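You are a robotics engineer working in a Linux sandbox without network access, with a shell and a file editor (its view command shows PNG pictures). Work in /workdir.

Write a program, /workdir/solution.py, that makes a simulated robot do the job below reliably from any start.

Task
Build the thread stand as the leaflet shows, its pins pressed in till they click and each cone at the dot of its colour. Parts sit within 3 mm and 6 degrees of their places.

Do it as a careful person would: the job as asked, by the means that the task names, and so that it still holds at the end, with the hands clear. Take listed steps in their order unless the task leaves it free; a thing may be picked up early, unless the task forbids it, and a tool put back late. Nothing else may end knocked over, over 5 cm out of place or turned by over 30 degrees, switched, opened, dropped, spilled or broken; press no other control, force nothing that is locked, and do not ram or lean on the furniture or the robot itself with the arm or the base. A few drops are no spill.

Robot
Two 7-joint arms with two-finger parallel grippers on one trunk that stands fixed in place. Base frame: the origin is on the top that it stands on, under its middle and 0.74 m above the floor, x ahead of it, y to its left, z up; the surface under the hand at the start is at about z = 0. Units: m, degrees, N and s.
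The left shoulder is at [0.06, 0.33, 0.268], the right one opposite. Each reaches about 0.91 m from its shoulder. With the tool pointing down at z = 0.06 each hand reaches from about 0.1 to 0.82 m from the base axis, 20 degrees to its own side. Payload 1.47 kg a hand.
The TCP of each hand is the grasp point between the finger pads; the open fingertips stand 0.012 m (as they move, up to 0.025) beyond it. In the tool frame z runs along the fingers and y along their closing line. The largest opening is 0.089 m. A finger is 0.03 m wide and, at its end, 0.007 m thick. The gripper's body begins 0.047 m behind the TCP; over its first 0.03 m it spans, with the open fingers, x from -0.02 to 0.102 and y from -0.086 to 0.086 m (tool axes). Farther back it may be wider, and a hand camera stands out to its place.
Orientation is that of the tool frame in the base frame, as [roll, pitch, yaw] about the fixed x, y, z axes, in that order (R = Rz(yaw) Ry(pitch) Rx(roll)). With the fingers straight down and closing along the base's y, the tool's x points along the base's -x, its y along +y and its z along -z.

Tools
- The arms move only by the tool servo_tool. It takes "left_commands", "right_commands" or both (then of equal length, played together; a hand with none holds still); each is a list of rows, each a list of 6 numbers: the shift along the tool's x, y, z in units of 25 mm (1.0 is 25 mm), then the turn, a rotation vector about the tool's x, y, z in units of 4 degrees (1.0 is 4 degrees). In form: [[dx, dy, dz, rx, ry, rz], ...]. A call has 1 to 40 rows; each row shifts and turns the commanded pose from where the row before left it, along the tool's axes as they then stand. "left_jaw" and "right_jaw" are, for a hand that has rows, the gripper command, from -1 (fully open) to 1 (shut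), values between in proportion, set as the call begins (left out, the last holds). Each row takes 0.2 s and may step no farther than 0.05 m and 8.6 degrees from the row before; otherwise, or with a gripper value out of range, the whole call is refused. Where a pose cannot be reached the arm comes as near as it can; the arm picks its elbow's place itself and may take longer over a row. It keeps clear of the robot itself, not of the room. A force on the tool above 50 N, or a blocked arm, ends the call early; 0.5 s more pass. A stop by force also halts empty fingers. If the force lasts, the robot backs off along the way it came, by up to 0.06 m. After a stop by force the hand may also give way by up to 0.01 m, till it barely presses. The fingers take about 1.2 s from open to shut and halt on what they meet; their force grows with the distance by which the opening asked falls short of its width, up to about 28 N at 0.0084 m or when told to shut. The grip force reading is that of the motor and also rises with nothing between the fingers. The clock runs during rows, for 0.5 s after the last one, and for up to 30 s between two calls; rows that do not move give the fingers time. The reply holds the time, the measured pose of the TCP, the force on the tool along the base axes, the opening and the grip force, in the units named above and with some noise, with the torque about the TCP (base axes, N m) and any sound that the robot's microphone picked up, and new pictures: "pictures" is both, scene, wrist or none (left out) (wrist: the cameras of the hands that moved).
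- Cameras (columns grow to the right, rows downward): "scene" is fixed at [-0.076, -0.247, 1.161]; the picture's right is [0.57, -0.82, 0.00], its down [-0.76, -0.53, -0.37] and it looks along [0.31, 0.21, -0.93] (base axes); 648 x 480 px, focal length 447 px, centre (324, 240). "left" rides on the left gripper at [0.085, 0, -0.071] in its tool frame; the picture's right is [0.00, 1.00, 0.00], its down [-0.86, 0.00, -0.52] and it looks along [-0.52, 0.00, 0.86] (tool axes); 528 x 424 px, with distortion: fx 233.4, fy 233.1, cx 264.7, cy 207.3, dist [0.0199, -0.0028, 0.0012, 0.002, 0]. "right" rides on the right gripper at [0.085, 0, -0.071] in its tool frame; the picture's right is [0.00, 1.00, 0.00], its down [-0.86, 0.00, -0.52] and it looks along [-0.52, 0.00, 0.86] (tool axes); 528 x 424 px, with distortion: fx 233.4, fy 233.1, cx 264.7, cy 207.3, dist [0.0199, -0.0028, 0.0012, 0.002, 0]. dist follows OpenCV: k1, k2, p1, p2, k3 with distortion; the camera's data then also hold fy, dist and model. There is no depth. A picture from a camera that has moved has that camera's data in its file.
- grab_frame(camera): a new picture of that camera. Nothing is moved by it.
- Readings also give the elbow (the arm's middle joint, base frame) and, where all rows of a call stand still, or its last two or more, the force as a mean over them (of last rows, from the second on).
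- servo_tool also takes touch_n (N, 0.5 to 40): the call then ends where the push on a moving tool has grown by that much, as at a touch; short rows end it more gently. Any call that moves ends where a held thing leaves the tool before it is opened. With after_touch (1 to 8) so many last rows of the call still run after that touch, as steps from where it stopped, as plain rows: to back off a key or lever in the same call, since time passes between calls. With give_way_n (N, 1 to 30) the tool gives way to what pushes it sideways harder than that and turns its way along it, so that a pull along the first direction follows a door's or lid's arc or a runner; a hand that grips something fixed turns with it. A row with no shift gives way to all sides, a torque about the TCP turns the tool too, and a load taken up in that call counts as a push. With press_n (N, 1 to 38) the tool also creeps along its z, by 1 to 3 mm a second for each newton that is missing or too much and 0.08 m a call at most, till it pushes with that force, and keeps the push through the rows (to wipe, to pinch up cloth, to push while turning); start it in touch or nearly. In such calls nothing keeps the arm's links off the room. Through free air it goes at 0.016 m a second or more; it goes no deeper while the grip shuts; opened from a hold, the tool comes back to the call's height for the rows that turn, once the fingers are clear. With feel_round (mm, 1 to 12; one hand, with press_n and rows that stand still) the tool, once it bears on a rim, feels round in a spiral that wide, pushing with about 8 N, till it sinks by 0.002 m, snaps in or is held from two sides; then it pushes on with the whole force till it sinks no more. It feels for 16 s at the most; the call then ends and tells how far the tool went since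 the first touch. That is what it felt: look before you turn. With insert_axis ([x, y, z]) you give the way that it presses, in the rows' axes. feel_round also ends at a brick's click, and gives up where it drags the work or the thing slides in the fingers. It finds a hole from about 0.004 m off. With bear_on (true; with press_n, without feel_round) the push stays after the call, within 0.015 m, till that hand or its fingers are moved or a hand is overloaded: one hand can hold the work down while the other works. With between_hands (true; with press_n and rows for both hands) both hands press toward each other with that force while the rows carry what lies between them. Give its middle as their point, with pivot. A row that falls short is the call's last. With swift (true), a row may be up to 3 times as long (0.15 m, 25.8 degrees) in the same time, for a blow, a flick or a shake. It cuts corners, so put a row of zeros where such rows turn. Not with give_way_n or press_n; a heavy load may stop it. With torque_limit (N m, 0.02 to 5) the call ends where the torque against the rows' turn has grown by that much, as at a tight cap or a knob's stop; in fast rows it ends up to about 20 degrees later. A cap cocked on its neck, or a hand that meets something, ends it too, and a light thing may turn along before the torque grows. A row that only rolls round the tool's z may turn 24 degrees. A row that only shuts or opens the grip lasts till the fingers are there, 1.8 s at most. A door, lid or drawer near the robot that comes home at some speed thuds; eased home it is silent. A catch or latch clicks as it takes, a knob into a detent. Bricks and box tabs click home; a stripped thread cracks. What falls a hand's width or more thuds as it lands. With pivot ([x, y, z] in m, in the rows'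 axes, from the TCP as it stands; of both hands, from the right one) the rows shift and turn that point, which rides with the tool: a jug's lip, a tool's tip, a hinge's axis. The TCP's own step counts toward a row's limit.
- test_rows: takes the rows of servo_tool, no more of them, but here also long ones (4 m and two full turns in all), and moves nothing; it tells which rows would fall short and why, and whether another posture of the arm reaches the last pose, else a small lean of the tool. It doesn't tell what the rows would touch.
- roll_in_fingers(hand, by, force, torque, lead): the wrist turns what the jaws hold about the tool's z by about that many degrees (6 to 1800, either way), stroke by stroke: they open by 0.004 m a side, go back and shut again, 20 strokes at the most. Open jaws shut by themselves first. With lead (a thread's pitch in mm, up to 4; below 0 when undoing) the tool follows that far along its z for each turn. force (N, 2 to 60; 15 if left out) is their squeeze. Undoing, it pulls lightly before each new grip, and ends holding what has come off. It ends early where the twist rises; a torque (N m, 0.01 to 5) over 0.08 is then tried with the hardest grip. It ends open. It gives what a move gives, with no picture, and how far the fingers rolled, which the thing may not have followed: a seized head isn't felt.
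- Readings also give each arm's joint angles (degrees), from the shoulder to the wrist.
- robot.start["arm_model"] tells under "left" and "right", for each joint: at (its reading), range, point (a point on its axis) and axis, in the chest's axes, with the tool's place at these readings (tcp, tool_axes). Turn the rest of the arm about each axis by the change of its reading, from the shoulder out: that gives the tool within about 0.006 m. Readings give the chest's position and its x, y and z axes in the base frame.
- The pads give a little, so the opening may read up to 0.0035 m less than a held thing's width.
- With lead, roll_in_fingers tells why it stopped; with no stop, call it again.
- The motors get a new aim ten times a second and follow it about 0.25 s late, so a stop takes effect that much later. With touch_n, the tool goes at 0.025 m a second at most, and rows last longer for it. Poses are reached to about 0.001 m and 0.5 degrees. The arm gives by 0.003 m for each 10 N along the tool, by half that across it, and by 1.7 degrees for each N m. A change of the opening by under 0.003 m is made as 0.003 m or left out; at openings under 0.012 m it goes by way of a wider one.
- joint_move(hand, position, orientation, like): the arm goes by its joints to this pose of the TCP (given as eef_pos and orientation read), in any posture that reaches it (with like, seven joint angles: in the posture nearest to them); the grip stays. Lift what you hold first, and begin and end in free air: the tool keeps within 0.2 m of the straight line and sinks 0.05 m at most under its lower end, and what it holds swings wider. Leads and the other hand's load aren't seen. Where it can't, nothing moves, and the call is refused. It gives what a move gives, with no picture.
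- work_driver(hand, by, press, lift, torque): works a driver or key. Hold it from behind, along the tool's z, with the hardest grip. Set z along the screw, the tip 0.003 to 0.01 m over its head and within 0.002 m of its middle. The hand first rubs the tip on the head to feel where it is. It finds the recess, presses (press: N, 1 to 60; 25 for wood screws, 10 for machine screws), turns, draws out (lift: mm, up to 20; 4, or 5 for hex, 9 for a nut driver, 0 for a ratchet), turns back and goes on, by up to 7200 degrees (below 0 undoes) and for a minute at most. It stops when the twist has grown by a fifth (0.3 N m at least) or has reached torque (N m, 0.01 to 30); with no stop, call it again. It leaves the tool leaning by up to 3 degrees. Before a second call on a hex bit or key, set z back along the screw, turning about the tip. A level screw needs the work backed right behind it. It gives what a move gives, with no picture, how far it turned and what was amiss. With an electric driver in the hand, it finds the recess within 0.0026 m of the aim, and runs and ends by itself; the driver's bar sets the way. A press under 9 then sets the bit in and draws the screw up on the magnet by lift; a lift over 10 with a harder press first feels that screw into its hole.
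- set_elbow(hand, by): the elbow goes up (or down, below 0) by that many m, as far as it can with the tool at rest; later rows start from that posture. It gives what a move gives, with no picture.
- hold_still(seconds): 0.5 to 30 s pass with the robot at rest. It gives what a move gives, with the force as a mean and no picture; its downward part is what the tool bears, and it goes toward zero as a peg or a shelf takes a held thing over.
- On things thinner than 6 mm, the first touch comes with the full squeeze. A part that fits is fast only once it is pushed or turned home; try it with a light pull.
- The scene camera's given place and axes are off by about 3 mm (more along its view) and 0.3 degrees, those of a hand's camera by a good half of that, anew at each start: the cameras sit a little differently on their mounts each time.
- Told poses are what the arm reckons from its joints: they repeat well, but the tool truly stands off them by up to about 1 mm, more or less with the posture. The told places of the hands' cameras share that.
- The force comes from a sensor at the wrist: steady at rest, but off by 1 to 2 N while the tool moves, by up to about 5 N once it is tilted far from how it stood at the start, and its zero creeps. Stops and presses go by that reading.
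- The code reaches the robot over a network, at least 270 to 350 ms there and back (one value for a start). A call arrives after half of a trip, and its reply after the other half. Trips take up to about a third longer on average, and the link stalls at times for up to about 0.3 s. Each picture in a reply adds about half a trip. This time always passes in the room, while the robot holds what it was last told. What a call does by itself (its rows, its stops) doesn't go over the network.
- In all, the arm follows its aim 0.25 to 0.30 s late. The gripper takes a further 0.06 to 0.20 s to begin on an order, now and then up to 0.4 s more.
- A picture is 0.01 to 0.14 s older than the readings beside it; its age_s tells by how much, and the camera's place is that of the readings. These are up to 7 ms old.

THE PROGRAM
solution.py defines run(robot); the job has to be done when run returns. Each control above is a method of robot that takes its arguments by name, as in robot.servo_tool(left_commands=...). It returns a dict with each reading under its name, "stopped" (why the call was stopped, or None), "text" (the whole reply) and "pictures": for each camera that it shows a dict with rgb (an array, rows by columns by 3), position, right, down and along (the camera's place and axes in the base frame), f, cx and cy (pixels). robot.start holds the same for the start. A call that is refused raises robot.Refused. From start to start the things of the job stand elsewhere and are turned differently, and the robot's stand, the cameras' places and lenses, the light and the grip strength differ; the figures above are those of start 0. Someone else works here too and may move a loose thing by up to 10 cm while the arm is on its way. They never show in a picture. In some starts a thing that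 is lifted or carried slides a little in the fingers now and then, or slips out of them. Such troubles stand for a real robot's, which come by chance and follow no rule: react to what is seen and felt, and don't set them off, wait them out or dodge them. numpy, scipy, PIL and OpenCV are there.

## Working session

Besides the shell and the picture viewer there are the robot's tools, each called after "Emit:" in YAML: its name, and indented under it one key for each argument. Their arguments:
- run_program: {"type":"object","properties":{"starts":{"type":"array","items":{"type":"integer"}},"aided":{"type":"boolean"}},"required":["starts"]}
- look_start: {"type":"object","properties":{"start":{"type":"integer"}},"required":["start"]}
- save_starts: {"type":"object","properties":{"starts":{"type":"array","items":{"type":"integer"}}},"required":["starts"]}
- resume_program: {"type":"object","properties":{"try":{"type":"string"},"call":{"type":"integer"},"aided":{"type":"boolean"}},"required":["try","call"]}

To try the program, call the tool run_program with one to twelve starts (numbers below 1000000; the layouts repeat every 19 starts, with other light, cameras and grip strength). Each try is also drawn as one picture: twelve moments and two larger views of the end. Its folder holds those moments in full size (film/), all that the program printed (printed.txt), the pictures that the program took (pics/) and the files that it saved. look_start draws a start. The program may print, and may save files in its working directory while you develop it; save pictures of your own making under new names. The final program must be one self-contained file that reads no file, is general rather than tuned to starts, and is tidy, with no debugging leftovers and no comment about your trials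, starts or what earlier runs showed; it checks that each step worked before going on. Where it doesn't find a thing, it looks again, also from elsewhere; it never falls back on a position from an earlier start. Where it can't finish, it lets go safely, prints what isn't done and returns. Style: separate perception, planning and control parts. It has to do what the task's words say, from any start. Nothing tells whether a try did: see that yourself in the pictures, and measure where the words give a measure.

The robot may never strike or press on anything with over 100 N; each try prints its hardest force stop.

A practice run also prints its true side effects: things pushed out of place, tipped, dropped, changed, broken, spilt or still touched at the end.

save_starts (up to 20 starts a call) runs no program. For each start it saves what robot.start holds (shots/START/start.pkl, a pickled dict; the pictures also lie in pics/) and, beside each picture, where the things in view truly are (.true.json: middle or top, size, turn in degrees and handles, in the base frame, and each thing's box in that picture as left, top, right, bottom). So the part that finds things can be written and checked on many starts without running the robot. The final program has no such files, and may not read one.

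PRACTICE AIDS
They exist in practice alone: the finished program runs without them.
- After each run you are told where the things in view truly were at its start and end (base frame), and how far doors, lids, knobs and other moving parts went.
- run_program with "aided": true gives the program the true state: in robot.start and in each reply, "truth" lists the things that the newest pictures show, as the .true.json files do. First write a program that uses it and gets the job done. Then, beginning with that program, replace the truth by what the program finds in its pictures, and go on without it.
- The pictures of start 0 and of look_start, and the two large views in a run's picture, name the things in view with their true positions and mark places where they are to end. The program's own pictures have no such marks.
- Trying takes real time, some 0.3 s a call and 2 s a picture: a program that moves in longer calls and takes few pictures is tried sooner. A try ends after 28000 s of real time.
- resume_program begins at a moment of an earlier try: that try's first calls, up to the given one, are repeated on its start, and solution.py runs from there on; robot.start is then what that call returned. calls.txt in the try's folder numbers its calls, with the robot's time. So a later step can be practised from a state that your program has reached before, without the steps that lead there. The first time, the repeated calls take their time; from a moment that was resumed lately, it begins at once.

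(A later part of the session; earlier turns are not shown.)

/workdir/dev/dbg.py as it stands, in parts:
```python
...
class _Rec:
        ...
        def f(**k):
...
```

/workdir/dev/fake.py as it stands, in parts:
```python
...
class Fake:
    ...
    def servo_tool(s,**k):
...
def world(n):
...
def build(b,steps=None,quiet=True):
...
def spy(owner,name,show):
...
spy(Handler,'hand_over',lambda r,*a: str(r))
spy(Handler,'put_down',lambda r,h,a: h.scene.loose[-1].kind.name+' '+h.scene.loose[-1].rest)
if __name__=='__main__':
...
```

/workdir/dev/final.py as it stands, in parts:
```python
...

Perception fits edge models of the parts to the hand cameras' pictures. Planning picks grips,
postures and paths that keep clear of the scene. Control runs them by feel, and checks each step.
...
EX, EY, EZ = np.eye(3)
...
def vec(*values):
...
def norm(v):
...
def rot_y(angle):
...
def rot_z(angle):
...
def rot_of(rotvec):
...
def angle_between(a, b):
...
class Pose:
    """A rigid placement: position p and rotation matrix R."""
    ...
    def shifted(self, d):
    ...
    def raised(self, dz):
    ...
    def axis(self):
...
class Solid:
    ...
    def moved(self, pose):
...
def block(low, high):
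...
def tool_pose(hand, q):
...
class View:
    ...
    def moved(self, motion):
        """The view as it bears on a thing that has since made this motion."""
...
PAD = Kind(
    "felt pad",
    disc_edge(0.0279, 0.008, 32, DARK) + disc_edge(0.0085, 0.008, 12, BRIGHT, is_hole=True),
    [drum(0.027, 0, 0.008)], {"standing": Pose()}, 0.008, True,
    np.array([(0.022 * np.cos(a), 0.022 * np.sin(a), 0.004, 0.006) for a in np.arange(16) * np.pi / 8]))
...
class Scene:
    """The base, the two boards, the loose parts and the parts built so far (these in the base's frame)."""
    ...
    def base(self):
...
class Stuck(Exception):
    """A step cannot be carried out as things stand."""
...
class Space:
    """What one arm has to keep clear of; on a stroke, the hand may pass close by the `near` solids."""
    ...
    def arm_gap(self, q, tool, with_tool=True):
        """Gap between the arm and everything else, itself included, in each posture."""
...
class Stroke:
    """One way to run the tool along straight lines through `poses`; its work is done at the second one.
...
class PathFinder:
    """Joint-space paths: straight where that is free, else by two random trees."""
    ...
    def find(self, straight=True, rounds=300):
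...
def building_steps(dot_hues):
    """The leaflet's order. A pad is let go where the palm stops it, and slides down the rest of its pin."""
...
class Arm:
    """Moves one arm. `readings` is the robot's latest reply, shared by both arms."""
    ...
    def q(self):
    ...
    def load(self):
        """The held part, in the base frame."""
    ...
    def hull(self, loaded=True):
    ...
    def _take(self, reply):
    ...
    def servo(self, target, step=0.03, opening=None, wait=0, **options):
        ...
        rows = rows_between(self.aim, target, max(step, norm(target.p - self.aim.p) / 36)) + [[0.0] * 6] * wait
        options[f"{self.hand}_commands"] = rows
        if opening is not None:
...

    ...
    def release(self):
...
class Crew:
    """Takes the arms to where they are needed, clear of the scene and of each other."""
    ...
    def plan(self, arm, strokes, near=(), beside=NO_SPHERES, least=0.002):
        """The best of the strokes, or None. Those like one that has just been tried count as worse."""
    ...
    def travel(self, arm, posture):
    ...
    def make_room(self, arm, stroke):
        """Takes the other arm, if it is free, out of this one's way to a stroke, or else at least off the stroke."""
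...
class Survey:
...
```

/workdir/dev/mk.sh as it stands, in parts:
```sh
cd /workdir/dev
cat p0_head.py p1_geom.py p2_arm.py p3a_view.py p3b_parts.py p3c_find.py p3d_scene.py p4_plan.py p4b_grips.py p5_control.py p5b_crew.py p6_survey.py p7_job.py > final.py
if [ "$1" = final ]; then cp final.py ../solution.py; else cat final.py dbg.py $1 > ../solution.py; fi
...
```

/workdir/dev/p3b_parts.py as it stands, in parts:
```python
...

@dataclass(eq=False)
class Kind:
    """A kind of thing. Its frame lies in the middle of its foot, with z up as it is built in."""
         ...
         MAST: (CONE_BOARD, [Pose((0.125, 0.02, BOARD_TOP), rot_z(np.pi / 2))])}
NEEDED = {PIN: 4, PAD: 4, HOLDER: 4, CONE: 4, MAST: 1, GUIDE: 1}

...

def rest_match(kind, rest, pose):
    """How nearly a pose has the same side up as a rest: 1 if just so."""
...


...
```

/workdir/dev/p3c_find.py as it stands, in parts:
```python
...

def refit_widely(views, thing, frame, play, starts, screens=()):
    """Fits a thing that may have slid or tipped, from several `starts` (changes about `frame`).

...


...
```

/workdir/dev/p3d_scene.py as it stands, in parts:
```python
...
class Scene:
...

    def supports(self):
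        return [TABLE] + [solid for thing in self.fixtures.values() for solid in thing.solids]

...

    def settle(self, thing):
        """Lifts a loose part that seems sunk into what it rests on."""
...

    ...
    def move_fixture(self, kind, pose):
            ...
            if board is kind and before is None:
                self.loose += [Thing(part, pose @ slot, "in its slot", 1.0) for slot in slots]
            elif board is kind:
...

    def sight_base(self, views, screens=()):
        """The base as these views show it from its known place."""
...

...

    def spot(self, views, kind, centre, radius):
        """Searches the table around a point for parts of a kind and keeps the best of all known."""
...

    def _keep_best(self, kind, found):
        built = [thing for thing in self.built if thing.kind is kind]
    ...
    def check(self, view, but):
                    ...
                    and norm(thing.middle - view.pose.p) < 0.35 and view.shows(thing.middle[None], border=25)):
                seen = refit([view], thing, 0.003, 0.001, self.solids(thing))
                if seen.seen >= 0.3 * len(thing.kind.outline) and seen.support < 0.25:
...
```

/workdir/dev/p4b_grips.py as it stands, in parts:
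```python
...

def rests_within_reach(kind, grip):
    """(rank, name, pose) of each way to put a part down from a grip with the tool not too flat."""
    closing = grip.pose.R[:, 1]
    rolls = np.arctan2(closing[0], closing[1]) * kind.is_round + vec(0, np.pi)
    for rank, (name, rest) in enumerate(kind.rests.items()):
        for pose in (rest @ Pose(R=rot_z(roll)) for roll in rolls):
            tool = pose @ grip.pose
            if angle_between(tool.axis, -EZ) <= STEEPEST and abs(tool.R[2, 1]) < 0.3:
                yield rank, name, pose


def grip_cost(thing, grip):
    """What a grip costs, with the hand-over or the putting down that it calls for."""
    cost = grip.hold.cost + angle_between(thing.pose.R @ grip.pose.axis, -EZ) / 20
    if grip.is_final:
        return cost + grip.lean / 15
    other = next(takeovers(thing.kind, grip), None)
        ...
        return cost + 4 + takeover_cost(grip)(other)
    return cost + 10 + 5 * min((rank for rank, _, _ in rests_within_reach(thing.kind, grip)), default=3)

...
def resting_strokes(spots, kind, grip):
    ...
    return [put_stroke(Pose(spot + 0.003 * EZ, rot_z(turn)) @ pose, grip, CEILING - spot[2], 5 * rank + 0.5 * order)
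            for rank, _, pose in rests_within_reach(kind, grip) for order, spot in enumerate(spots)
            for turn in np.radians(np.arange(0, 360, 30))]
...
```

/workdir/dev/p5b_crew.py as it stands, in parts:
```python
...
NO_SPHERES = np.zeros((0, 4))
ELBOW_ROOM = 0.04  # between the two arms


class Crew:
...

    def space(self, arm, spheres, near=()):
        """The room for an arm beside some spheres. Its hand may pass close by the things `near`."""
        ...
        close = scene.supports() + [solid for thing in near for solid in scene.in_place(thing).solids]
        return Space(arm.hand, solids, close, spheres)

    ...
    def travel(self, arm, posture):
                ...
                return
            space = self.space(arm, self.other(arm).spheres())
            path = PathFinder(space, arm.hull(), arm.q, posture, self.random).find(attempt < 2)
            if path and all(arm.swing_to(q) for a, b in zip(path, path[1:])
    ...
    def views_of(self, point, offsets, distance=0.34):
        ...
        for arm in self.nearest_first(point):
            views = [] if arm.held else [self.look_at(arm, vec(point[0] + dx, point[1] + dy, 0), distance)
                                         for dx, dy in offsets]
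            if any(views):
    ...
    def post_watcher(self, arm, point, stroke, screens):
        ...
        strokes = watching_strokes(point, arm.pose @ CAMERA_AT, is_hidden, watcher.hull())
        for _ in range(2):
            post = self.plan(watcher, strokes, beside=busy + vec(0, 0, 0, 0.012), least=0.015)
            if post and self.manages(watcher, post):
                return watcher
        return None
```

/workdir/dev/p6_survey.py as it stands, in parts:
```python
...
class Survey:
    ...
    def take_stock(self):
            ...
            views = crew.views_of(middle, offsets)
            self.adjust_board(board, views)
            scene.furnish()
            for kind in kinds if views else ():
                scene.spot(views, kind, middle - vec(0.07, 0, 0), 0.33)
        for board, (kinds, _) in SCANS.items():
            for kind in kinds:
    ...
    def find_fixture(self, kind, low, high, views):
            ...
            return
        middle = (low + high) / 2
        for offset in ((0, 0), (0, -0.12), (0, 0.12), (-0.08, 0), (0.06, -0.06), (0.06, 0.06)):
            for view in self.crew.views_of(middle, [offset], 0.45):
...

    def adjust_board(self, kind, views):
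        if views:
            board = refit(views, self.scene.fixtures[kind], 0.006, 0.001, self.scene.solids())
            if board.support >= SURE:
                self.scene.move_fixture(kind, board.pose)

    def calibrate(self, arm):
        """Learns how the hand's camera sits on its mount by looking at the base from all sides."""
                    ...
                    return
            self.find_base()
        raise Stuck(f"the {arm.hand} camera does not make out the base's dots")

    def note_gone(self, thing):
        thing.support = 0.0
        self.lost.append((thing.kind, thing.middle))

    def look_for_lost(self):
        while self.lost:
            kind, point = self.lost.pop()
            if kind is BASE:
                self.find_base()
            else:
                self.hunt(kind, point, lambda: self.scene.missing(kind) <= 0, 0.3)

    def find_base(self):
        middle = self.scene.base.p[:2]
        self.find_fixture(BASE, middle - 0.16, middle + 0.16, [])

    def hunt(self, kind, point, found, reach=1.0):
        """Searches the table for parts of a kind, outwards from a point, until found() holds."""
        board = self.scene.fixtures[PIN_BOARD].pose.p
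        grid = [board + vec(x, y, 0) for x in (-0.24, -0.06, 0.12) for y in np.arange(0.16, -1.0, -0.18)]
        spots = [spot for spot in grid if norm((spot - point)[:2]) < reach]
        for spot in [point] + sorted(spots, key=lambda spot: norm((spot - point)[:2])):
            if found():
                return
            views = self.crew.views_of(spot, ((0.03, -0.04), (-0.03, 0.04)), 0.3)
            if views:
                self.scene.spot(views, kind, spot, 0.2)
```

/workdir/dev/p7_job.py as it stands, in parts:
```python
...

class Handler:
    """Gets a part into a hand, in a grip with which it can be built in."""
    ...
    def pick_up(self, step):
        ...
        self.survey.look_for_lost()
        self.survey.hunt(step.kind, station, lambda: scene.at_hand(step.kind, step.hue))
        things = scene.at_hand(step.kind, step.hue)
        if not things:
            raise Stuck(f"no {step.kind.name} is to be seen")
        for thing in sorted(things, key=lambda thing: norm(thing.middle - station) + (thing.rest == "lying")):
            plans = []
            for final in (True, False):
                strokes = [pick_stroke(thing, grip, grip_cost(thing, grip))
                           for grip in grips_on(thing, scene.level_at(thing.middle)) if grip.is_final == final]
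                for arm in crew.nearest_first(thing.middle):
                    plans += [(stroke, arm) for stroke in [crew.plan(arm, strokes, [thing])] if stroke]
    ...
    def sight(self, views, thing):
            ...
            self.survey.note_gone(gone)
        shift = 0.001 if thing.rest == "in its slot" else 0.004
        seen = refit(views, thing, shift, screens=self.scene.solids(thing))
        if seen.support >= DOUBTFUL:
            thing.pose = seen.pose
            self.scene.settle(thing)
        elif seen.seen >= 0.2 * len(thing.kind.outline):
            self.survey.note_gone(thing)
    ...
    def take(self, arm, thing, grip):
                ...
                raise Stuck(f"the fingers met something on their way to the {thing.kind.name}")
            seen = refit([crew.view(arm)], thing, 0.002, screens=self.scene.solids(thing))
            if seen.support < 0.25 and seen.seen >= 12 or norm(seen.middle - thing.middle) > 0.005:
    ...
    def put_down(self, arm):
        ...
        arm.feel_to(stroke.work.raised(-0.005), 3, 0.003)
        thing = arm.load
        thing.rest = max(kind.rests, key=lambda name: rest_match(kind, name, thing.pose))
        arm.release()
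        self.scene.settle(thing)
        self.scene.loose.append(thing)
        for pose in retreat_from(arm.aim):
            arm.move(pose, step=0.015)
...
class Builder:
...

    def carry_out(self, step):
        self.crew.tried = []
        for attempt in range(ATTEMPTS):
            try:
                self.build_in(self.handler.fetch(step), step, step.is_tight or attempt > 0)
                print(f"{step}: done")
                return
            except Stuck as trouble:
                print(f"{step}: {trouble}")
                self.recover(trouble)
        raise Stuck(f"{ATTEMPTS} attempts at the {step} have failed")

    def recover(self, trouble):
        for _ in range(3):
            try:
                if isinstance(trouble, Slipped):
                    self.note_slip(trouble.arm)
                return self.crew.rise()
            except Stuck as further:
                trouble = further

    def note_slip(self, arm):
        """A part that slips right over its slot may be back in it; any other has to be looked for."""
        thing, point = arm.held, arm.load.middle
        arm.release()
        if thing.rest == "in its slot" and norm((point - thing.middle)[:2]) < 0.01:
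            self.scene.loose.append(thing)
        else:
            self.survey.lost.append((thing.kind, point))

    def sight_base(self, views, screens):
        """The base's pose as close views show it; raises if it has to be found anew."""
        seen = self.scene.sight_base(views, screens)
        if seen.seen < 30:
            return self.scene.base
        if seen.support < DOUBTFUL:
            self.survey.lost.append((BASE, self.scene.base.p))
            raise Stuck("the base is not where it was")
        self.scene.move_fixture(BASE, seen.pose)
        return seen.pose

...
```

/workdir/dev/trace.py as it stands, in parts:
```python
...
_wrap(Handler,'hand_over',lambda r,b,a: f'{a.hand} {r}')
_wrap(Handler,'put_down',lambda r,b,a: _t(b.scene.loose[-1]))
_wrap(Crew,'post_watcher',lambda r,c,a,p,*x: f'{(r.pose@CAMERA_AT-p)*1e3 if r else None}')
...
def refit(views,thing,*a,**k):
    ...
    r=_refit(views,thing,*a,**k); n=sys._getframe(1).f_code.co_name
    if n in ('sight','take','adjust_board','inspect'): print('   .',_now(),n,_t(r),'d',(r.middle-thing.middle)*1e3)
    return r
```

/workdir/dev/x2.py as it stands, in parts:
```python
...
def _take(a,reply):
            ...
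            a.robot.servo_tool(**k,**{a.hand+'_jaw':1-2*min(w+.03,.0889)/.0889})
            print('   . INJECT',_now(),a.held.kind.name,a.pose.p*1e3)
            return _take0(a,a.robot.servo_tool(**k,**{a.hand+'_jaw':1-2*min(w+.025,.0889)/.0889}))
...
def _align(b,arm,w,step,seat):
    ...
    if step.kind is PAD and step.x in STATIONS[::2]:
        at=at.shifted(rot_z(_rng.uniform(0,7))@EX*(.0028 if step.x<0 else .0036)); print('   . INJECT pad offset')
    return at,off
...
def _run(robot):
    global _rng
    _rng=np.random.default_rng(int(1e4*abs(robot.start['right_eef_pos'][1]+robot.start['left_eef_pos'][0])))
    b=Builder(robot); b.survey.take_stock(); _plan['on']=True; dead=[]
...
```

```bash
cd /workdir/dev; cp -r /workdir/dev /tmp/dev_ctx5 ; python3 - <<'E'
from ed import *
sub('p3c_find.py','''def refit_widely(''','''def shifts(size):
    return [vec(x, y, 0, 0, 0, 0) * size for x, y in ((0, 0), (1, 0), (-1, 0), (0, 1), (0, -1))]


def tilts(angle, rise=0.0):
    return [np.roll(start, 3) + vec(0, 0, rise * start.any(), 0, 0, 0) for start in shifts(angle)]


def refit_widely(''')
sub('p3d_scene.py','''    def supports(self):''','''    def screens(self, *left_out):
        """What may hide a part: the other parts, and what stands up from the base and the boards."""
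        return self.solids(*left_out) + [solid for thing in self.fixtures.values() for solid in thing.solids[1:]]

    def supports(self):''',
'''    def settle(self, thing):''','''    def levels_under(self, thing):
        return sorted({self.level_at(point) for point in thing.pose @ thing.kind.hull[:, :3]})

    def settle(self, thing):''',
'''    def sight_base(self, views, screens=()):''','''    def adjust_board(self, views, kind):
        board = self.fixtures[kind]
        fits = [refit(views, replace(board, pose=board.pose.shifted(start[:3])), 0.006, 0.001, self.solids())
                for start in shifts(0.011)]
        best = max(fits, key=lambda fit: fit.support)
        if best.support >= SURE:
            self.move_fixture(kind, best.pose)

    def sight_base(self, views, screens=()):''')
cut('p3d_scene.py','    def spot(self, views, kind','    def _keep_best','''    def sight_loose(self, views, thing, shift, screens):
        """A loose part as the views show it. It may lean where it stands in the base or rests on an edge."""
        if thing.rest == IN_SLOT:
            play = play_of(thing.kind, thing.rest, 0.001, 0.0005)
            return refit_widely(views, thing, Pose(thing.middle), play, shifts(0.005), screens)
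        if thing.rest == IN_BASE:
            play = vec(0.001, 0.001, 0.003, 0.06, 0.06, 0)
            return refit_widely(views, thing, Pose(thing.pose.p + 0.008 * EZ), play, tilts(0.1), screens)
        thing = refit(views, thing, shift, 0.001, screens)
        levels = self.levels_under(thing)
        if len(levels) > 1 or levels == [PLATE_TOP]:
            play = vec(0.002, 0.002, 0.004, 0.1, 0.1, 0.03)
            thing = refit_widely(views, thing, Pose(thing.middle), play, tilts(0.13, 0.005), screens)
        self.settle(thing)
        return thing

    def _in_holes(self, kind):
        """A part of this kind in each hole that it may stand in."""
        board, slots = SLOTS.get(kind, (BASE, ()))
        return ([Thing(kind, self.fixtures[board].pose @ slot, IN_SLOT) for slot in slots]
                + [Thing(kind, self.base @ Pose((x, 0, 0.021)), IN_BASE)
                   for x in STATIONS if kind is PIN and not self.at_station(x)])

    def spot(self, views, kind, centre, radius):
        """Searches the table around a point for parts of a kind and keeps the best of all known."""
        low, high = centre[:2] - radius, centre[:2] + radius
        screens = self.screens(*[thing for thing in self.loose if thing.kind is kind or thing.support < SURE])
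        guesses = [thing for thing in self._in_holes(kind) if norm((thing.middle - centre)[:2]) < radius]
        for rest in kind.rests:
            guesses += [replace(thing, pose=thing.pose.raised(self.level_at(thing.middle)))
                        for thing in candidates(views, kind, rest, low, high, 4 + NEEDED[kind])]
        found = []
        for guess in guesses:
            thing = self.sight_loose(views, guess, 2 * kind.cell, screens)
            if kind is CONE:
                thing.hue = self._dot_hue_of(views, thing)
            if thing.support >= SURE and thing.seen >= 0.25 * len(kind.outline) and (
                    kind is not CONE or thing.hue is not None):
                found.append(thing)
        self._keep_best(kind, found)

''')
sub('p3d_scene.py','"in its slot"','IN_SLOT','refit([view], thing, 0.003, 0.001, self.solids(thing))','refit([view], thing, 0.003, 0.001, self.screens(thing))')
sub('p3b_parts.py','NEEDED = {','IN_SLOT, IN_BASE = "in its slot", "loose in the base"\nNEEDED = {')
cut('p3b_parts.py','def rest_match','@dataclass(eq=False)\nclass Thing','')
cut('p6_survey.py','    def adjust_board','    def calibrate','')
sub('p6_survey.py','''            self.adjust_board(board, views)
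            scene.furnish()
            for kind in kinds if views else ():
                scene.spot(views, kind, middle - vec(0.07, 0, 0), 0.33)
''','''            if views:
                scene.adjust_board(views, board)
                scene.furnish()
                for kind in kinds:
                    scene.spot(views, kind, middle - vec(0.07, 0, 0), 0.33)
''','            self.find_base()\n        raise','            self.find_anew(BASE)\n        raise')
cut('p6_survey.py','    def note_gone',None,'''    def note_gone(self, thing):
        """A part is not where it was; if it stood in a slot, its board may have been moved."""
        thing.support = 0.0
        self.lost.append((thing.kind, thing.middle))
        if thing.rest == IN_SLOT:
            self.lost.append((SLOTS[thing.kind][0], thing.middle))

    def look_for_lost(self):
        while self.lost:
            kind, point = self.lost.pop()
            if kind in self.scene.fixtures:
                self.find_anew(kind)
            else:
                self.hunt(kind, point, lambda: self.scene.missing(kind) <= 0, 0.3)

    def find_anew(self, kind):
        middle = self.scene.fixtures[kind].pose.p
        self.find_fixture(kind, middle[:2] - 0.16, middle[:2] + 0.16, [])
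        views = [] if kind is BASE else self.views_across(middle)
        if views:
            self.scene.adjust_board(views, kind)

    def views_across(self, point):
        """Two views of a point from opposite sides."""
        offset = (rot_z(self.crew.random.uniform(0, np.pi)) @ EX)[:2] * 0.07
        return self.crew.views_of(point, (offset, -offset), 0.3)

    def hunt(self, kind, point, found, reach=1.0):
        """Searches the table for parts of a kind, outwards from a point, until found() holds."""
        board, point = self.scene.fixtures[PIN_BOARD].pose.p, point * vec(1, 1, 0)
        grid = [board + vec(x, y, 0) for x in (-0.24, -0.06, 0.12) for y in np.arange(0.16, -1.0, -0.18)]
        spots = [spot for spot in grid if norm(spot - point) < reach]
        for spot in [point] + sorted(spots, key=lambda spot: norm(spot - point)):
            if found():
                return
            views = self.views_across(spot)
            if views:
                self.scene.spot(views, kind, spot, 0.2)


''')
sub('p5b_crew.py','''[self.look_at(arm, vec(point[0] + dx, point[1] + dy, 0), distance)
                                         for dx, dy in offsets]''','''[self.look_at(arm, point + vec(*offset, 0), distance) for offset in offsets]''',
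'space = self.space(arm, self.other(arm).spheres())\n            path','space = self.space(arm, self.other(arm).spheres(), avoided=[LOW_AIR])\n            path',
'def space(self, arm, spheres, near=()):','def space(self, arm, spheres, near=(), avoided=()):',
'return Space(arm.hand, solids, close, spheres)','return Space(arm.hand, solids + list(avoided), close, spheres)',
'ELBOW_ROOM = 0.04  # between the two arms','ELBOW_ROOM = 0.04  # between the two arms\nLOW_AIR = block((0.12, -1, -1), (1, 1, 0.055))  # where a part may lie that has not been found yet')
cut('p4b_grips.py','def rests_within_reach','def grip_cost','''def rests_within_reach(kind, grip):
    """(rank, pose) of each way to put a part down from a grip with the tool not too flat.

    The last resort for a rod is to lean it far over on its foot."""
    closing = grip.pose.R[:, 1]
    rolls = np.arctan2(closing[0], closing[1]) * kind.is_round + vec(0, np.pi)
    ways = [(rank, rest @ Pose(R=rot_z(roll))) for rank, rest in enumerate(kind.rests.values()) for roll in rolls]
    for turn in (rot_of(angle * closing) for angle in (-1.0, 1.0) if kind in SLOTS):
        ways.append((2, Pose(vec(*turn[:2, 2] * -0.55 * kind.height, 0.006), turn)))
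    for rank, pose in ways:
        tool = pose @ grip.pose
        if angle_between(tool.axis, -EZ) <= STEEPEST and abs(tool.R[2, 1]) < 0.3:
            yield rank, pose


''')
sub('p4b_grips.py','rank for rank, _, _ in','rank for rank, _ in','for rank, _, pose in','for rank, pose in')
sub('p7_job.py','''        self.survey.hunt(step.kind, station, lambda: scene.at_hand(step.kind, step.hue))
        things = scene.at_hand(step.kind, step.hue)
        if not things:
            raise Stuck(f"no {step.kind.name} is to be seen")
''','''        for _ in range(2):
            self.survey.hunt(step.kind, station, lambda: scene.at_hand(step.kind, step.hue))
        things = scene.at_hand(step.kind, step.hue)
        if not things:
            raise NotFound(f"no {step.kind.name} is to be seen")
''','''                strokes = [pick_stroke(thing, grip, grip_cost(thing, grip))
                           for grip in grips_on(thing, scene.level_at(thing.middle)) if grip.is_final == final]
''','''                strokes = [pick_stroke(thing, grip, grip_cost(thing, grip)) for level in scene.levels_under(thing)
                           for grip in grips_on(thing, level) if grip.is_final == final]
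''','''        shift = 0.001 if thing.rest == "in its slot" else 0.004
        seen = refit(views, thing, shift, screens=self.scene.solids(thing))
        if seen.support >= DOUBTFUL:
            thing.pose = seen.pose
            self.scene.settle(thing)
''','''        seen = self.scene.sight_loose(views, thing, 0.004, self.scene.screens(thing))
        if seen.support >= DOUBTFUL:
            thing.pose = seen.pose
''','refit([crew.view(arm)], thing, 0.002, screens=self.scene.solids(thing))','refit([crew.view(arm)], thing, 0.002, screens=self.scene.screens(thing))',
'''        thing = arm.load
        thing.rest = max(kind.rests, key=lambda name: rest_match(kind, name, thing.pose))
        arm.release()
        self.scene.settle(thing)
        self.scene.loose.append(thing)
''','''        self.survey.lost.append((kind, arm.load.middle))
        arm.release()
''','''class Handler:''','''class NotFound(Stuck):
    """The whole table has been searched in vain."""


class Handler:''')
cut('p7_job.py','    def carry_out','    def sight_base','''    def carry_out(self, step):
        self.crew.tried = []
        for arm in self.crew.arms:
            arm.heard_click = False
        for attempt in range(ATTEMPTS):
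            try:
                if not self.has_fallen_into_place(step):
                    self.build_in(self.handler.fetch(step), step, step.is_tight or attempt > 0)
                print(f"{step}: done")
                return
            except NotFound:
                raise
            except Stuck as trouble:
                print(f"{step}: {trouble}")
                self.recover(trouble)
        raise Stuck(f"{ATTEMPTS} attempts at the {step} have failed")

    def recover(self, trouble):
        for _ in range(3):
            try:
                if isinstance(trouble, Slipped):
                    self.survey.lost.append((trouble.arm.held.kind, trouble.arm.load.middle))
                    trouble.arm.release()
                return self.crew.rise()
            except Stuck as further:
                trouble = further

    def has_fallen_into_place(self, step):
        """Whether a part that was lost over its place is in it; a pin has to have clicked."""
        scene, thing = self.scene, Thing(step.kind, step.pose(), hue=step.hue)
        middle = thing.placed(scene.base).middle
        elsewhere = [(kind, point) for kind, point in self.survey.lost
                     if kind is not step.kind or norm((point - middle)[:2]) > 0.05]
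        if len(elsewhere) == len(self.survey.lost):
            return False
        scene.built.append(thing)
        try:
            if step.kind is PIN:
                arrived = any(arm.heard_click for arm in self.crew.arms)
            else:
                views = self.survey.views_across(middle)
                arrived = bool(views) and scene.sight_built(views, thing).support >= 0.42
        finally:
            scene.built.remove(thing)
        if arrived:
            scene.built.append(thing)
            self.survey.lost = elsewhere
        return arrived

''')
E
grep -n "in its slot\|find_base\|rest_match" p*.py; sh mk.sh final; cat all.sh
```

```text
p3b_parts.py:117:IN_SLOT, IN_BASE = "in its slot", "loose in the base"
(python3 fake.py 0 1 2 3 4 5 6 7 8 9 > /tmp/a.txt 2>&1 &  python3 fake.py 10 11 12 13 14 15 16 17 18 > /tmp/b.txt 2>&1; wait); cat /tmp/a.txt /tmp/b.txt | sed 's/has come to a posture that does not serve/BADPOSTURE/g; s/post_watcher/pw/g; s/neither hand can get at/NOHAND/g' | cut -c1-220
```

```bash
cd /workdir/dev; python3 - <<'E'
from ed import *
sub('fake.py',"spy(Handler,'put_down',lambda r,h,a: h.scene.loose[-1].kind.name+' '+h.scene.loose[-1].rest)",'''_rel=Arm.release
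def _release(a): a.last=a.load; _rel(a)
Arm.release=_release
def _laid(r,h,a):
    t=a.last; k=t.kind; up=t.pose.R[2]
    def m(n):
        w=k.rests[n].R[2]
        return up[2]*w[2]+(norm(up[:2])*norm(w[:2]) if k.is_round else np.abs(up[:2])@np.abs(w[:2]))
    t.rest=max(k.rests,key=m)
    if m(t.rest)<.97: t.pose=Pose(vec(*t.middle[:2],h.scene.level_at(t.middle)),rot_z(np.arctan2(-t.pose.axis[1],-t.pose.axis[0])))@k.rests[t.rest]
    h.scene.settle(t); h.scene.loose.append(t); h.survey.lost.pop(); return k.name+' '+t.rest
spy(Handler,'put_down',_laid)''')
sub('trace.py',"lambda r,b,a: _t(b.scene.loose[-1])","lambda r,b,a: f'{b.survey.lost[-1][1]*1e3}'",
"    if n in ('sight','take','adjust_board','inspect')","    if n in ('take',)")
open('/workdir/dev/trace.py','a').write('''_sl=Scene.sight_loose
def _sl2(s,v,t,*a):
    import sys
    r=_sl(s,v,t,*a)
    if sys._getframe(1).f_code.co_name=='sight': print('   .',_now(),'sight',_t(r),'d',(r.middle-t.middle)*1e3,f'up{r.pose.axis[2]:.2f}'+_tt(r))
    return r
Scene.sight_loose=_sl2
_wrap(Scene,'adjust_board',lambda r,s,v,k: f'{k.name} {s.fixtures[k].pose.p*1e3}')
_wrap(Builder,'has_fallen_into_place',lambda r,*a: r and 'yes')
''')
E
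sh mk.sh final; time sh all.sh; cd /workdir; dev/py <<'E'
R=Run('016_start52'); b=R.builder(28)
V=[R.view(i) for i in R.shots(23,29)]; print(len(V))
b.scene.adjust_board(V,PIN_BOARD); print(b.scene.fixtures[PIN_BOARD].pose.p*1e3)
for i in (37,83,123,149,158):
    v=R.view(i); print(i,[(f'{r.support:.2f}/{r.seen}',r.middle*1e3) for t in b.scene.at_hand(PIN) for r in [b.scene.sight_loose([v],t,.004,b.scene.screens(t))] if r.seen>15])
E
```

```text
0 True cpu 38 calls 428 jm 104 hand_over True
1 True cpu 24 calls 396 jm 79 
2 True cpu 40 calls 444 jm 120 hand_over True
3 True cpu 24 calls 419 jm 102 
4 True cpu 27 calls 411 jm 94 
5 True cpu 25 calls 403 jm 79 hand_over True
6 True cpu 35 calls 393 jm 76 
7 True cpu 28 calls 408 jm 91 
8 True cpu 28 calls 405 jm 88 
9 True cpu 32 calls 452 jm 128 hand_over True
10 True cpu 26 calls 433 jm 109 hand_over True
11 True cpu 33 calls 420 jm 96 hand_over True
12 True cpu 45 calls 435 jm 111 hand_over True
13 True cpu 28 calls 409 jm 92 
14 True cpu 48 calls 435 jm 111 hand_over True
15 True cpu 29 calls 413 jm 89 hand_over True
16 True cpu 27 calls 389 jm 72 
17 False cpu 272 calls 290 jm 76 cone 1: the right arm finds no way | cone 1: the right arm finds no way | cone 1: the right arm finds no way | cone 1: the right arm finds no way | cone 1: the right arm finds no way | co
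18 True cpu 30 calls 426 jm 109 
real	9m1.071s
user	13m56.101s
sys	0m4.317s
Traceback (most recent call last):
  File "/tmp/_s.py", line 3, in <module>
    R=Run('016_start52'); b=R.builder(28)
                            ~~~~~~~~~^^^^
  File "/workdir/dev/rp.py", line 48, in builder
    with contextlib.redirect_stdout(io.StringIO()): run(s)
                                                    ~~~^^^
  File "/workdir/dev/final.py", line 2438, in run
    builder.survey.take_stock()
    ~~~~~~~~~~~~~~~~~~~~~~~~~^^
  File "/workdir/dev/final.py", line 2014, in take_stock
    self.find_fixture(kind, vec(*low), vec(*high), views)
    ~~~~~~~~~~~~~~~~~^^^^^^^^^^^^^^^^^^^^^^^^^^^^^^^^^^^^
  File "/workdir/dev/final.py", line 2039, in find_fixture
    for view in self.crew.views_of(middle, [offset], 0.45):
                ~~~~~~~~~~~~~~~~~~^^^^^^^^^^^^^^^^^^^^^^^^
  File "/workdir/dev/final.py", line 1969, in views_of
    views = [] if arm.held else [self.look_at(arm, point + vec(*offset, 0), distance) for offset in offsets]
                                                   ~~~~~~^~~~~~~~~~~~~~~~~
ValueError: operands could not be broadcast together with shapes (2,) (3,) 
```

```bash
cd /workdir/dev; python3 - <<'E'
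from ed import *
sub('p6_survey.py',"        middle = (low + high) / 2\n","        middle = vec(*(low + high) / 2, 0)\n")
E
sh mk.sh final; cat > /tmp/l17.py <<'E'
from fake import *
b=world(17); st=building_steps(b.scene.dot_hues); print(build(b,st[:12]))
pickle_q=[a.q.copy() for a in b.crew.arms]
tr=Crew.travel
def t2(c,arm,post):
    try: return tr(c,arm,post)
    except Stuck:
        sp=c.space(arm,c.other(arm).spheres(),avoided=[LOW_AIR]); s0=c.space(arm,c.other(arm).spheres())
        print('NOWAY',arm.hand,arm.held and arm.held.kind.name,np.degrees(arm.q).round(),arm.pose.p,np.degrees(post).round(),tool_pose(arm.hand,post).p,sp.arm_gap(np.array([arm.q,post]),arm.hull()),s0.arm_gap(np.array([arm.q,post]),arm.hull()),'other',c.other(arm).pose.p,'nolow',PathFinder(s0,arm.hull(),arm.q,post,c.random).find() is not None)
        raise
Crew.travel=t2; final.ATTEMPTS=2
import io
try: b.carry_out(st[12])
except Stuck as e: print(e)
E
cp /tmp/l17.py l17.py; time python3 l17.py; cd /workdir; dev/py <<'E'
R=Run('016_start52'); b=R.builder(28)
V=[R.view(i) for i in R.shots(23,29)]; print(len(V))
b.scene.adjust_board(V,PIN_BOARD); print(b.scene.fixtures[PIN_BOARD].pose.p*1e3)
for i in (37,83,123,149,158):
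    v=R.view(i); print(i,[(f'{r.support:.2f}/{r.seen}',r.middle*1e3) for t in b.scene.at_hand(PIN) for r in [b.scene.sight_loose([v],t,.004,b.scene.screens(t))] if r.seen>15])
E
```

```text
(True, [], 20.103867440000002)
NOWAY right cone [156.  39. 161.  34. -13.  71.  35.] [ 0.26 -0.55  0.24] [ 54. -56.  -1.  24.  -1.  81.  58.] [ 0.19 -0.16  0.25] [0.03 0.03] [0.03 0.03] other [ 0.45 -0.09  0.18] nolow False
cone 1: the right arm finds no way
NOWAY right cone [156.  39. 161.  34. -13.  71.  35.] [ 0.26 -0.55  0.24] [ 54. -56.  -1.  24.  -1.  81.  -2.] [ 0.19 -0.16  0.25] [0.03 0.03] [0.03 0.03] other [ 0.45 -0.09  0.18] nolow False
cone 1: the right arm finds no way
2 attempts at the cone 1 have failed
3
[365.71 315.72   0.  ]
37 [('0.93/32', array([500.85, 214.45,  57.53])), ('0.89/32', array([500.82, 281.32,  57.5 ]))]
83 [('0.95/32', array([508.79, 282.33,  57.59])), ('0.89/32', array([506.59, 349.4 ,  57.55]))]
123 [('0.55/32', array([499.71, 282.33,  57.59])), ('0.96/32', array([506.83, 349.13,  57.42])), ('0.86/32', array([502.77, 415.26,  57.6 ]))]
149 [('0.11/32', array([502.11, 214.75,  57.6 ])), ('0.92/32', array([508.79, 282.09,  57.13])), ('0.97/32', array([506.9 , 349.34,  57.3 ])), ('0.97/32', array([505.1 , 416.36,  57.58]))]
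158 [('0.15/32', array([502.48, 214.47,  57.7 ])), ('0.54/32', array([501.27, 282.43,  57.44])), ('0.58/25', array([500.1 , 350.06,  57.47])), ('0.83/32', array([502.5 , 409.96,  57.48]))]
real	1m29.248s
user	1m28.423s
sys	0m1.004s
```

```bash
cd /workdir/dev; sed -n '/^def with_best_posture/,/^class PathFinder/p' p4_plan.py; grep -n "JOINT_LOW\|JOINT_HIGH\|JOINT_COST" p2_arm.py; sed -n '/^def postures_for/,/^def [a-z_]*(/p;/^def postures_alike/,/^$/p' p2_arm.py; grep -n "^def " p2_arm.py
```

```text
def with_best_posture(space, stroke, postures, start):
    """The stroke in the cheapest of the postures for its work, and with that added to its cost."""
    costs, entries = run_along(space, stroke.poses[1::-1], stroke.tool, postures)
    free = np.isfinite(costs)
    if len(stroke.poses) > 2:
        costs[free] = np.maximum(costs[free], run_along(space, stroke.poses[1:], stroke.tool, postures[free])[0])
    costs += travel_cost(start, entries) + 4 * np.maximum(0.12 - np.abs(entries[:, 1]), 0)
    best = costs.argmin()
    return replace(stroke, cost=stroke.cost + costs[best], postures=(entries[best], postures[best]))


def travel_cost(start, postures):
    return 0.4 * np.linalg.norm((postures - start) * JOINT_COST, axis=1)


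def best_stroke(space, strokes, start, least=0.002):
    """The cheapest of the strokes that the whole arm can run freely, or None."""
    best = Stroke([], None, np.inf)
    for tier, group in itertools.groupby(sorted(strokes, key=lambda s: s.cost), lambda s: int(s.cost)):
        if tier + 0.5 > best.cost:
            break
        options = []
        for stroke in group:
            postures = postures_for(space.hand, stroke.work)
            gap = space.tool_gap(samples_along(stroke.poses), stroke.tool) if len(postures) else -1
            if gap >= least:
                stroke = replace(stroke, cost=stroke.cost + 3 * max(1 - gap / ROOMY, 0))
                hopes = stroke.cost + posture_cost(space.hand, postures) + 0.7 * travel_cost(start, postures)
                options.append((stroke, postures, hopes))
        for stroke, postures, hopes in sorted(options, key=lambda option: option[2].min()):
            if hopes.min() < best.cost:
                best = min(best, with_best_posture(space, stroke, postures[hopes < best.cost], start), key=lambda s: s.cost)
    return best if best.poses else None


class PathFinder:
8:JOINT_LOW = np.radians([-175, -116, -175, -1, -175, -95, -175])
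9:JOINT_HIGH = np.radians([175, 118, 175, 183, 175, 178, 175])
10:JOINT_COST = vec(1.0, 1.5, 1.0, 1.0, 0.6, 0.6, 0.35)
133:    return np.minimum(q - JOINT_LOW, JOINT_HIGH - q).min(-1)
def postures_alike(hand, a, b):
    """Whether two postures put the arm in the same place, whatever their joint angles."""
    (_, _, elbows, _, wrists, _, tools) = link_frames(hand, np.array([a, b]))
    apart = [norm(origins[0] - origins[1]) for origins, _ in (elbows, wrists, tools)]
    return max(apart[:2]) < 0.03 and apart[2] < 0.003 and np.abs(tools[1][0] - tools[1][1]).max() < 0.03

def postures_for(hand, pose, step=6.0):
    """All postures that reach a tool pose, sampled over the last joint (closed form)."""
    q7 = np.radians(np.arange(-170, 171, step))
    r6 = pose.R @ FLIP @ rot_z(q7)
    reach = pose.p - r6 @ WRIST - SHOULDER[hand]
    la, lb = norm(UPPER_ARM), norm(FOREARM)
    cosine = ((reach ** 2).sum(1) - la ** 2 - lb ** 2) / (2 * la * lb)
    straight = np.arctan2(UPPER_ARM[2], UPPER_ARM[0]) - np.arctan2(FOREARM[2], FOREARM[0])
    q4 = straight - np.arccos(np.clip(cosine, -1, 1))
    bend = rot_y(-q4)
    u3 = unit(UPPER_ARM + bend @ FOREARM)
    v3 = np.cross(EY, u3)
    u, pitch_axis = unit(reach), r6[:, :, 1]
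    along = (u * pitch_axis).sum(1)
    e1 = unit(pitch_axis - along[:, None] * u)
    c = -(bend[:, :, 2] * u3).sum(1) * along / (
        (bend[:, :, 2] * v3).sum(1) * np.sqrt(np.maximum(1 - along ** 2, 1e-12)) + 1e-12)
    valid = (np.abs(cosine) < 1) & (np.abs(c) <= 1)
    s = np.sqrt(np.maximum(1 - c ** 2, 0))
    local = np.stack([u3, np.broadcast_to(EY, u3.shape), v3], 1)
    found = []
    for side in (1, -1):
        v = c[:, None] * e1 + side * s[:, None] * np.cross(u, e1)
        r3 = np.stack([u, np.cross(u, v), v], 2) @ local
        rest = (r3 @ bend).transpose(0, 2, 1) @ r6
        q5, q6 = np.arctan2(rest[:, 0, 1], rest[:, 1, 1]), np.arctan2(-rest[:, 2, 0], rest[:, 2, 2])
        for flip in (1, -1):
            q1 = np.arctan2(flip * r3[:, 1, 2], flip * r3[:, 0, 2])
            q2 = flip * np.arccos(np.clip(r3[:, 2, 2], -1, 1))
            q3 = np.arctan2(flip * r3[:, 2, 1], -flip * r3[:, 2, 0])
            found.append(np.stack([q1, q2, q3, q4, q5, q6, q7], 1)[valid])
    found = np.vstack(found)
    return found[limit_margin(found) > np.radians(4)]


def follow(hand, q, pose, rounds=4):
40:def beads(a, b, radius, gap=None):
47:def link_spheres(hand):
56:def fingertip(opening):
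62:def hand_spheres(opening):
86:def joints_from(hand, reading):
90:def joints_as_read(hand, q):
94:def link_frames(hand, q):
110:def tool_pose(hand, q):
114:def postures_alike(hand, a, b):
121:def jacobian(hand, q):
132:def limit_margin(q):
136:def postures_for(hand, pose, step=6.0):
171:def follow(hand, q, pose, rounds=4):
184:def placed_spheres(hand, q, tool):
190:def arm_spheres(hand, q, tool):
194:def moved_spheres(pose, spheres):
```

```bash
cd /workdir/dev; python3 - <<'E'
from ed import *
sub('p2_arm.py','''    return found[limit_margin(found) > np.radians(4)]''','''    is_wound_up = np.abs(found[:, 0] + found[:, 2]) > np.pi
    return found[(limit_margin(found) > np.radians(4)) & ~is_wound_up]''')
E
sh mk.sh final; python3 - <<'E'
import json
for x in json.load(open('/workdir/shots/5/pics/000_scene.true.json'))['things']:
    if x['tilt']>30 or 'pin' in x['name']: print(x)
E
nproc; (python3 fake.py 17 > /tmp/c.txt 2>&1 &) ; grep -h "cheat\|truth #.*, 9[0-9])\|truth #.*, 8[0-9])" /workdir/runs/016*/trace.txt | cut -c1-200 | head
```

```text
{'name': 'red overlocking cone', 'centre': [0.228, -0.186, 0.022], 'size': [0.053, 0.056, 0.11], 'yaw': 0.0, 'tilt': 95, 'foot_top_z': [-0.018, 0.062], 'box': [279, 266, 324, 316]}
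{'name': 'spool pin', 'centre': [0.5, 0.365, 0.057], 'size': [0.009, 0.009, 0.097], 'yaw': -90.0, 'tilt': 0, 'foot_top_z': [0.009, 0.106], 'box': [304, 107, 308, 132]}
2
```

```bash
cd /workdir/dev; cat > x3.py <<'E'
# ---- fault injection 3: drops mid-way; lying rods come from the truth when CHEAT
CHEAT=True
_plan={'n':0,'on':False}
def _things(r):
    T=r.get('truth') or []; return T.get('things',T) if isinstance(T,dict) else T
_bi=Builder.build_in
def _build_in(b,arm,step,watched):
    if _plan['n']>0:
        _plan['n']-=1; c=b.crew; dst=b.scene.base@step.pose().p; src=arm.pose.p
        for _ in range(6):
            p=src+_rng.uniform(0.08,1.0)*(dst-src)+_rng.normal(size=3)*.025; p[2]=max(src[2],arm.pose.p[2]-arm.load.middle[2]+.17+arm.held.kind.height/2*(arm.load.pose.axis[2]>.5)-.02)
            s=c.plan(arm,[Stroke([Pose(p,rot_z(a)@arm.pose.R)],arm.hull()) for a in np.radians(np.arange(0,360,30))],least=.02)
            if s: break
        if s:
            c.make_room(arm,s); c.travel(arm,s.postures[0])
            k={arm.hand+'_commands':[[0.]*6]*2}; w=arm.opening
            arm.robot.servo_tool(**k,**{arm.hand+'_jaw':1-2*min(w+.03,.0889)/.0889})
            print('   . INJECT',_now(),arm.held.kind.name,arm.load.middle*1e3)
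            arm._take(arm.robot.servo_tool(**k,**{arm.hand+'_jaw':1-2*min(w+.025,.0889)/.0889}))
    return _bi(b,arm,step,watched)
Builder.build_in=_build_in
_spot0=Scene.spot
def _spot(s,V,kind,c,rad):
    _spot0(s,V,kind,c,rad)
    T=[t for e in _R[0].log[-8:] if isinstance(e[2],dict) and e[2]['pictures'] for t in _things(e[2])]
    T={tuple(t['centre']):t for t in T if t['name'].endswith(kind.name)}.values()
    if _plan['on']: print('   . truth',_now(),[(t['centre'],t['tilt']) for t in T if t['tilt']>3 or kind not in SLOTS],'found',[_t(t) for t in s.at_hand(kind) if t.rest!=IN_SLOT][:2])
    if CHEAT and kind in SLOTS:
        s.loose=[t for t in s.loose if t.kind is not kind or t.rest in (IN_SLOT,IN_BASE) and t.support>0]
        for t in list(T)[-1:]:
            if t['tilt']>60 and norm((vec(*t['centre'])-c)[:2])<.2:
                H=[]
                for y in range(0,360,6):
                    for r in kind.rests:
                        h=Thing(kind,Pose(R=rot_z(np.radians(y))@rot_y(np.radians(90-t['tilt'])))@kind.rests[r],r); h.pose=h.pose.shifted(vec(*t['centre'])-h.middle); H.append(h)
                F=[_refit(V,h,.002) for h in H]; k=int(np.argmax([f.support*(f.seen>15) for f in F]))
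                print('   . cheat',_now(),_t(F[k]),'flip',round(F[(k+len(F)//2)%len(F)].support,2)); s.loose.append(replace(F[k],support=.8))
Scene.spot=_spot
_align0=Builder.align
def _align(b,arm,w,step,seat):
    at,off=_align0(b,arm,w,step,seat)
    if step.kind is PAD:
        d=(.002,.0026,.0032,.0038)[STATIONS.index(step.x)]; at=at.shifted(rot_z(_rng.uniform(0,7))@EX*d); print('   . INJECT pad offset',d)
    return at,off
Builder.align=_align
def _run(robot):
    global _rng
    _rng=np.random.default_rng(int(1e4*abs(robot.start['right_eef_pos'][1]+robot.start['left_eef_pos'][0])))
    b=Builder(robot); sc=b.scene; b.survey.take_stock(); _plan['on']=True; S=building_steps(sc.dot_hues); dead=[]
    pins=sorted(sc.at_hand(PIN),key=lambda t:t.middle[1]); T=[t for t in _things(robot.start) if t['name']=='spool pin']
    mine=min(pins,key=lambda t:norm(t.middle-T[0]['centre'])) if T else pins[-1]; rest=[t for t in pins if t is not mine]
    def go(k,n):
        step=S[k]; _plan['n']=n
        if step.x in dead: return
        try: b.carry_out(step)
        except Stuck as e:
            print('FAILED',step,e); dead.append(step.x); b.survey.lost=[]
            for a in b.crew.arms:
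                try: b.handler.lay_aside(a)
                except Stuck as e: print(e); a.held and a.release()
            b.survey.lost=[]; sc.furniture+=[s for t in sc.loose if t.kind is step.kind and t.rest!=IN_SLOT and step.kind in SLOTS for s in t.solids]
    f0=list(sc.furniture); sc.loose=[t for t in sc.loose if t not in rest]; sc.furniture=f0+[s for t in rest for s in t.solids]; NEEDED[PIN]=1
    first=int(_rng.integers(4)); go(first,4)
    sc.furniture=[s for s in sc.furniture[:len(f0)]+sc.furniture[len(f0)+3:]]; sc.loose=[t for t in sc.loose if t.kind is not PIN]+rest; NEEDED[PIN]=4-len(dead)
    for k in range(4):
        if k!=first: go(k,0)
    for k in range(4,8): go(k,int(k==5))
    j=0 if STATIONS[0] not in dead else 1
    go(8+j,2); go(12+j,2); go(16,2); go(17,1)
    b.stand_back()
ATTEMPTS=9
E
cat trace.py x3.py > x3all.py; sh mk.sh x3all.py; cat /tmp/c.txt
```

```text
(no output)
```

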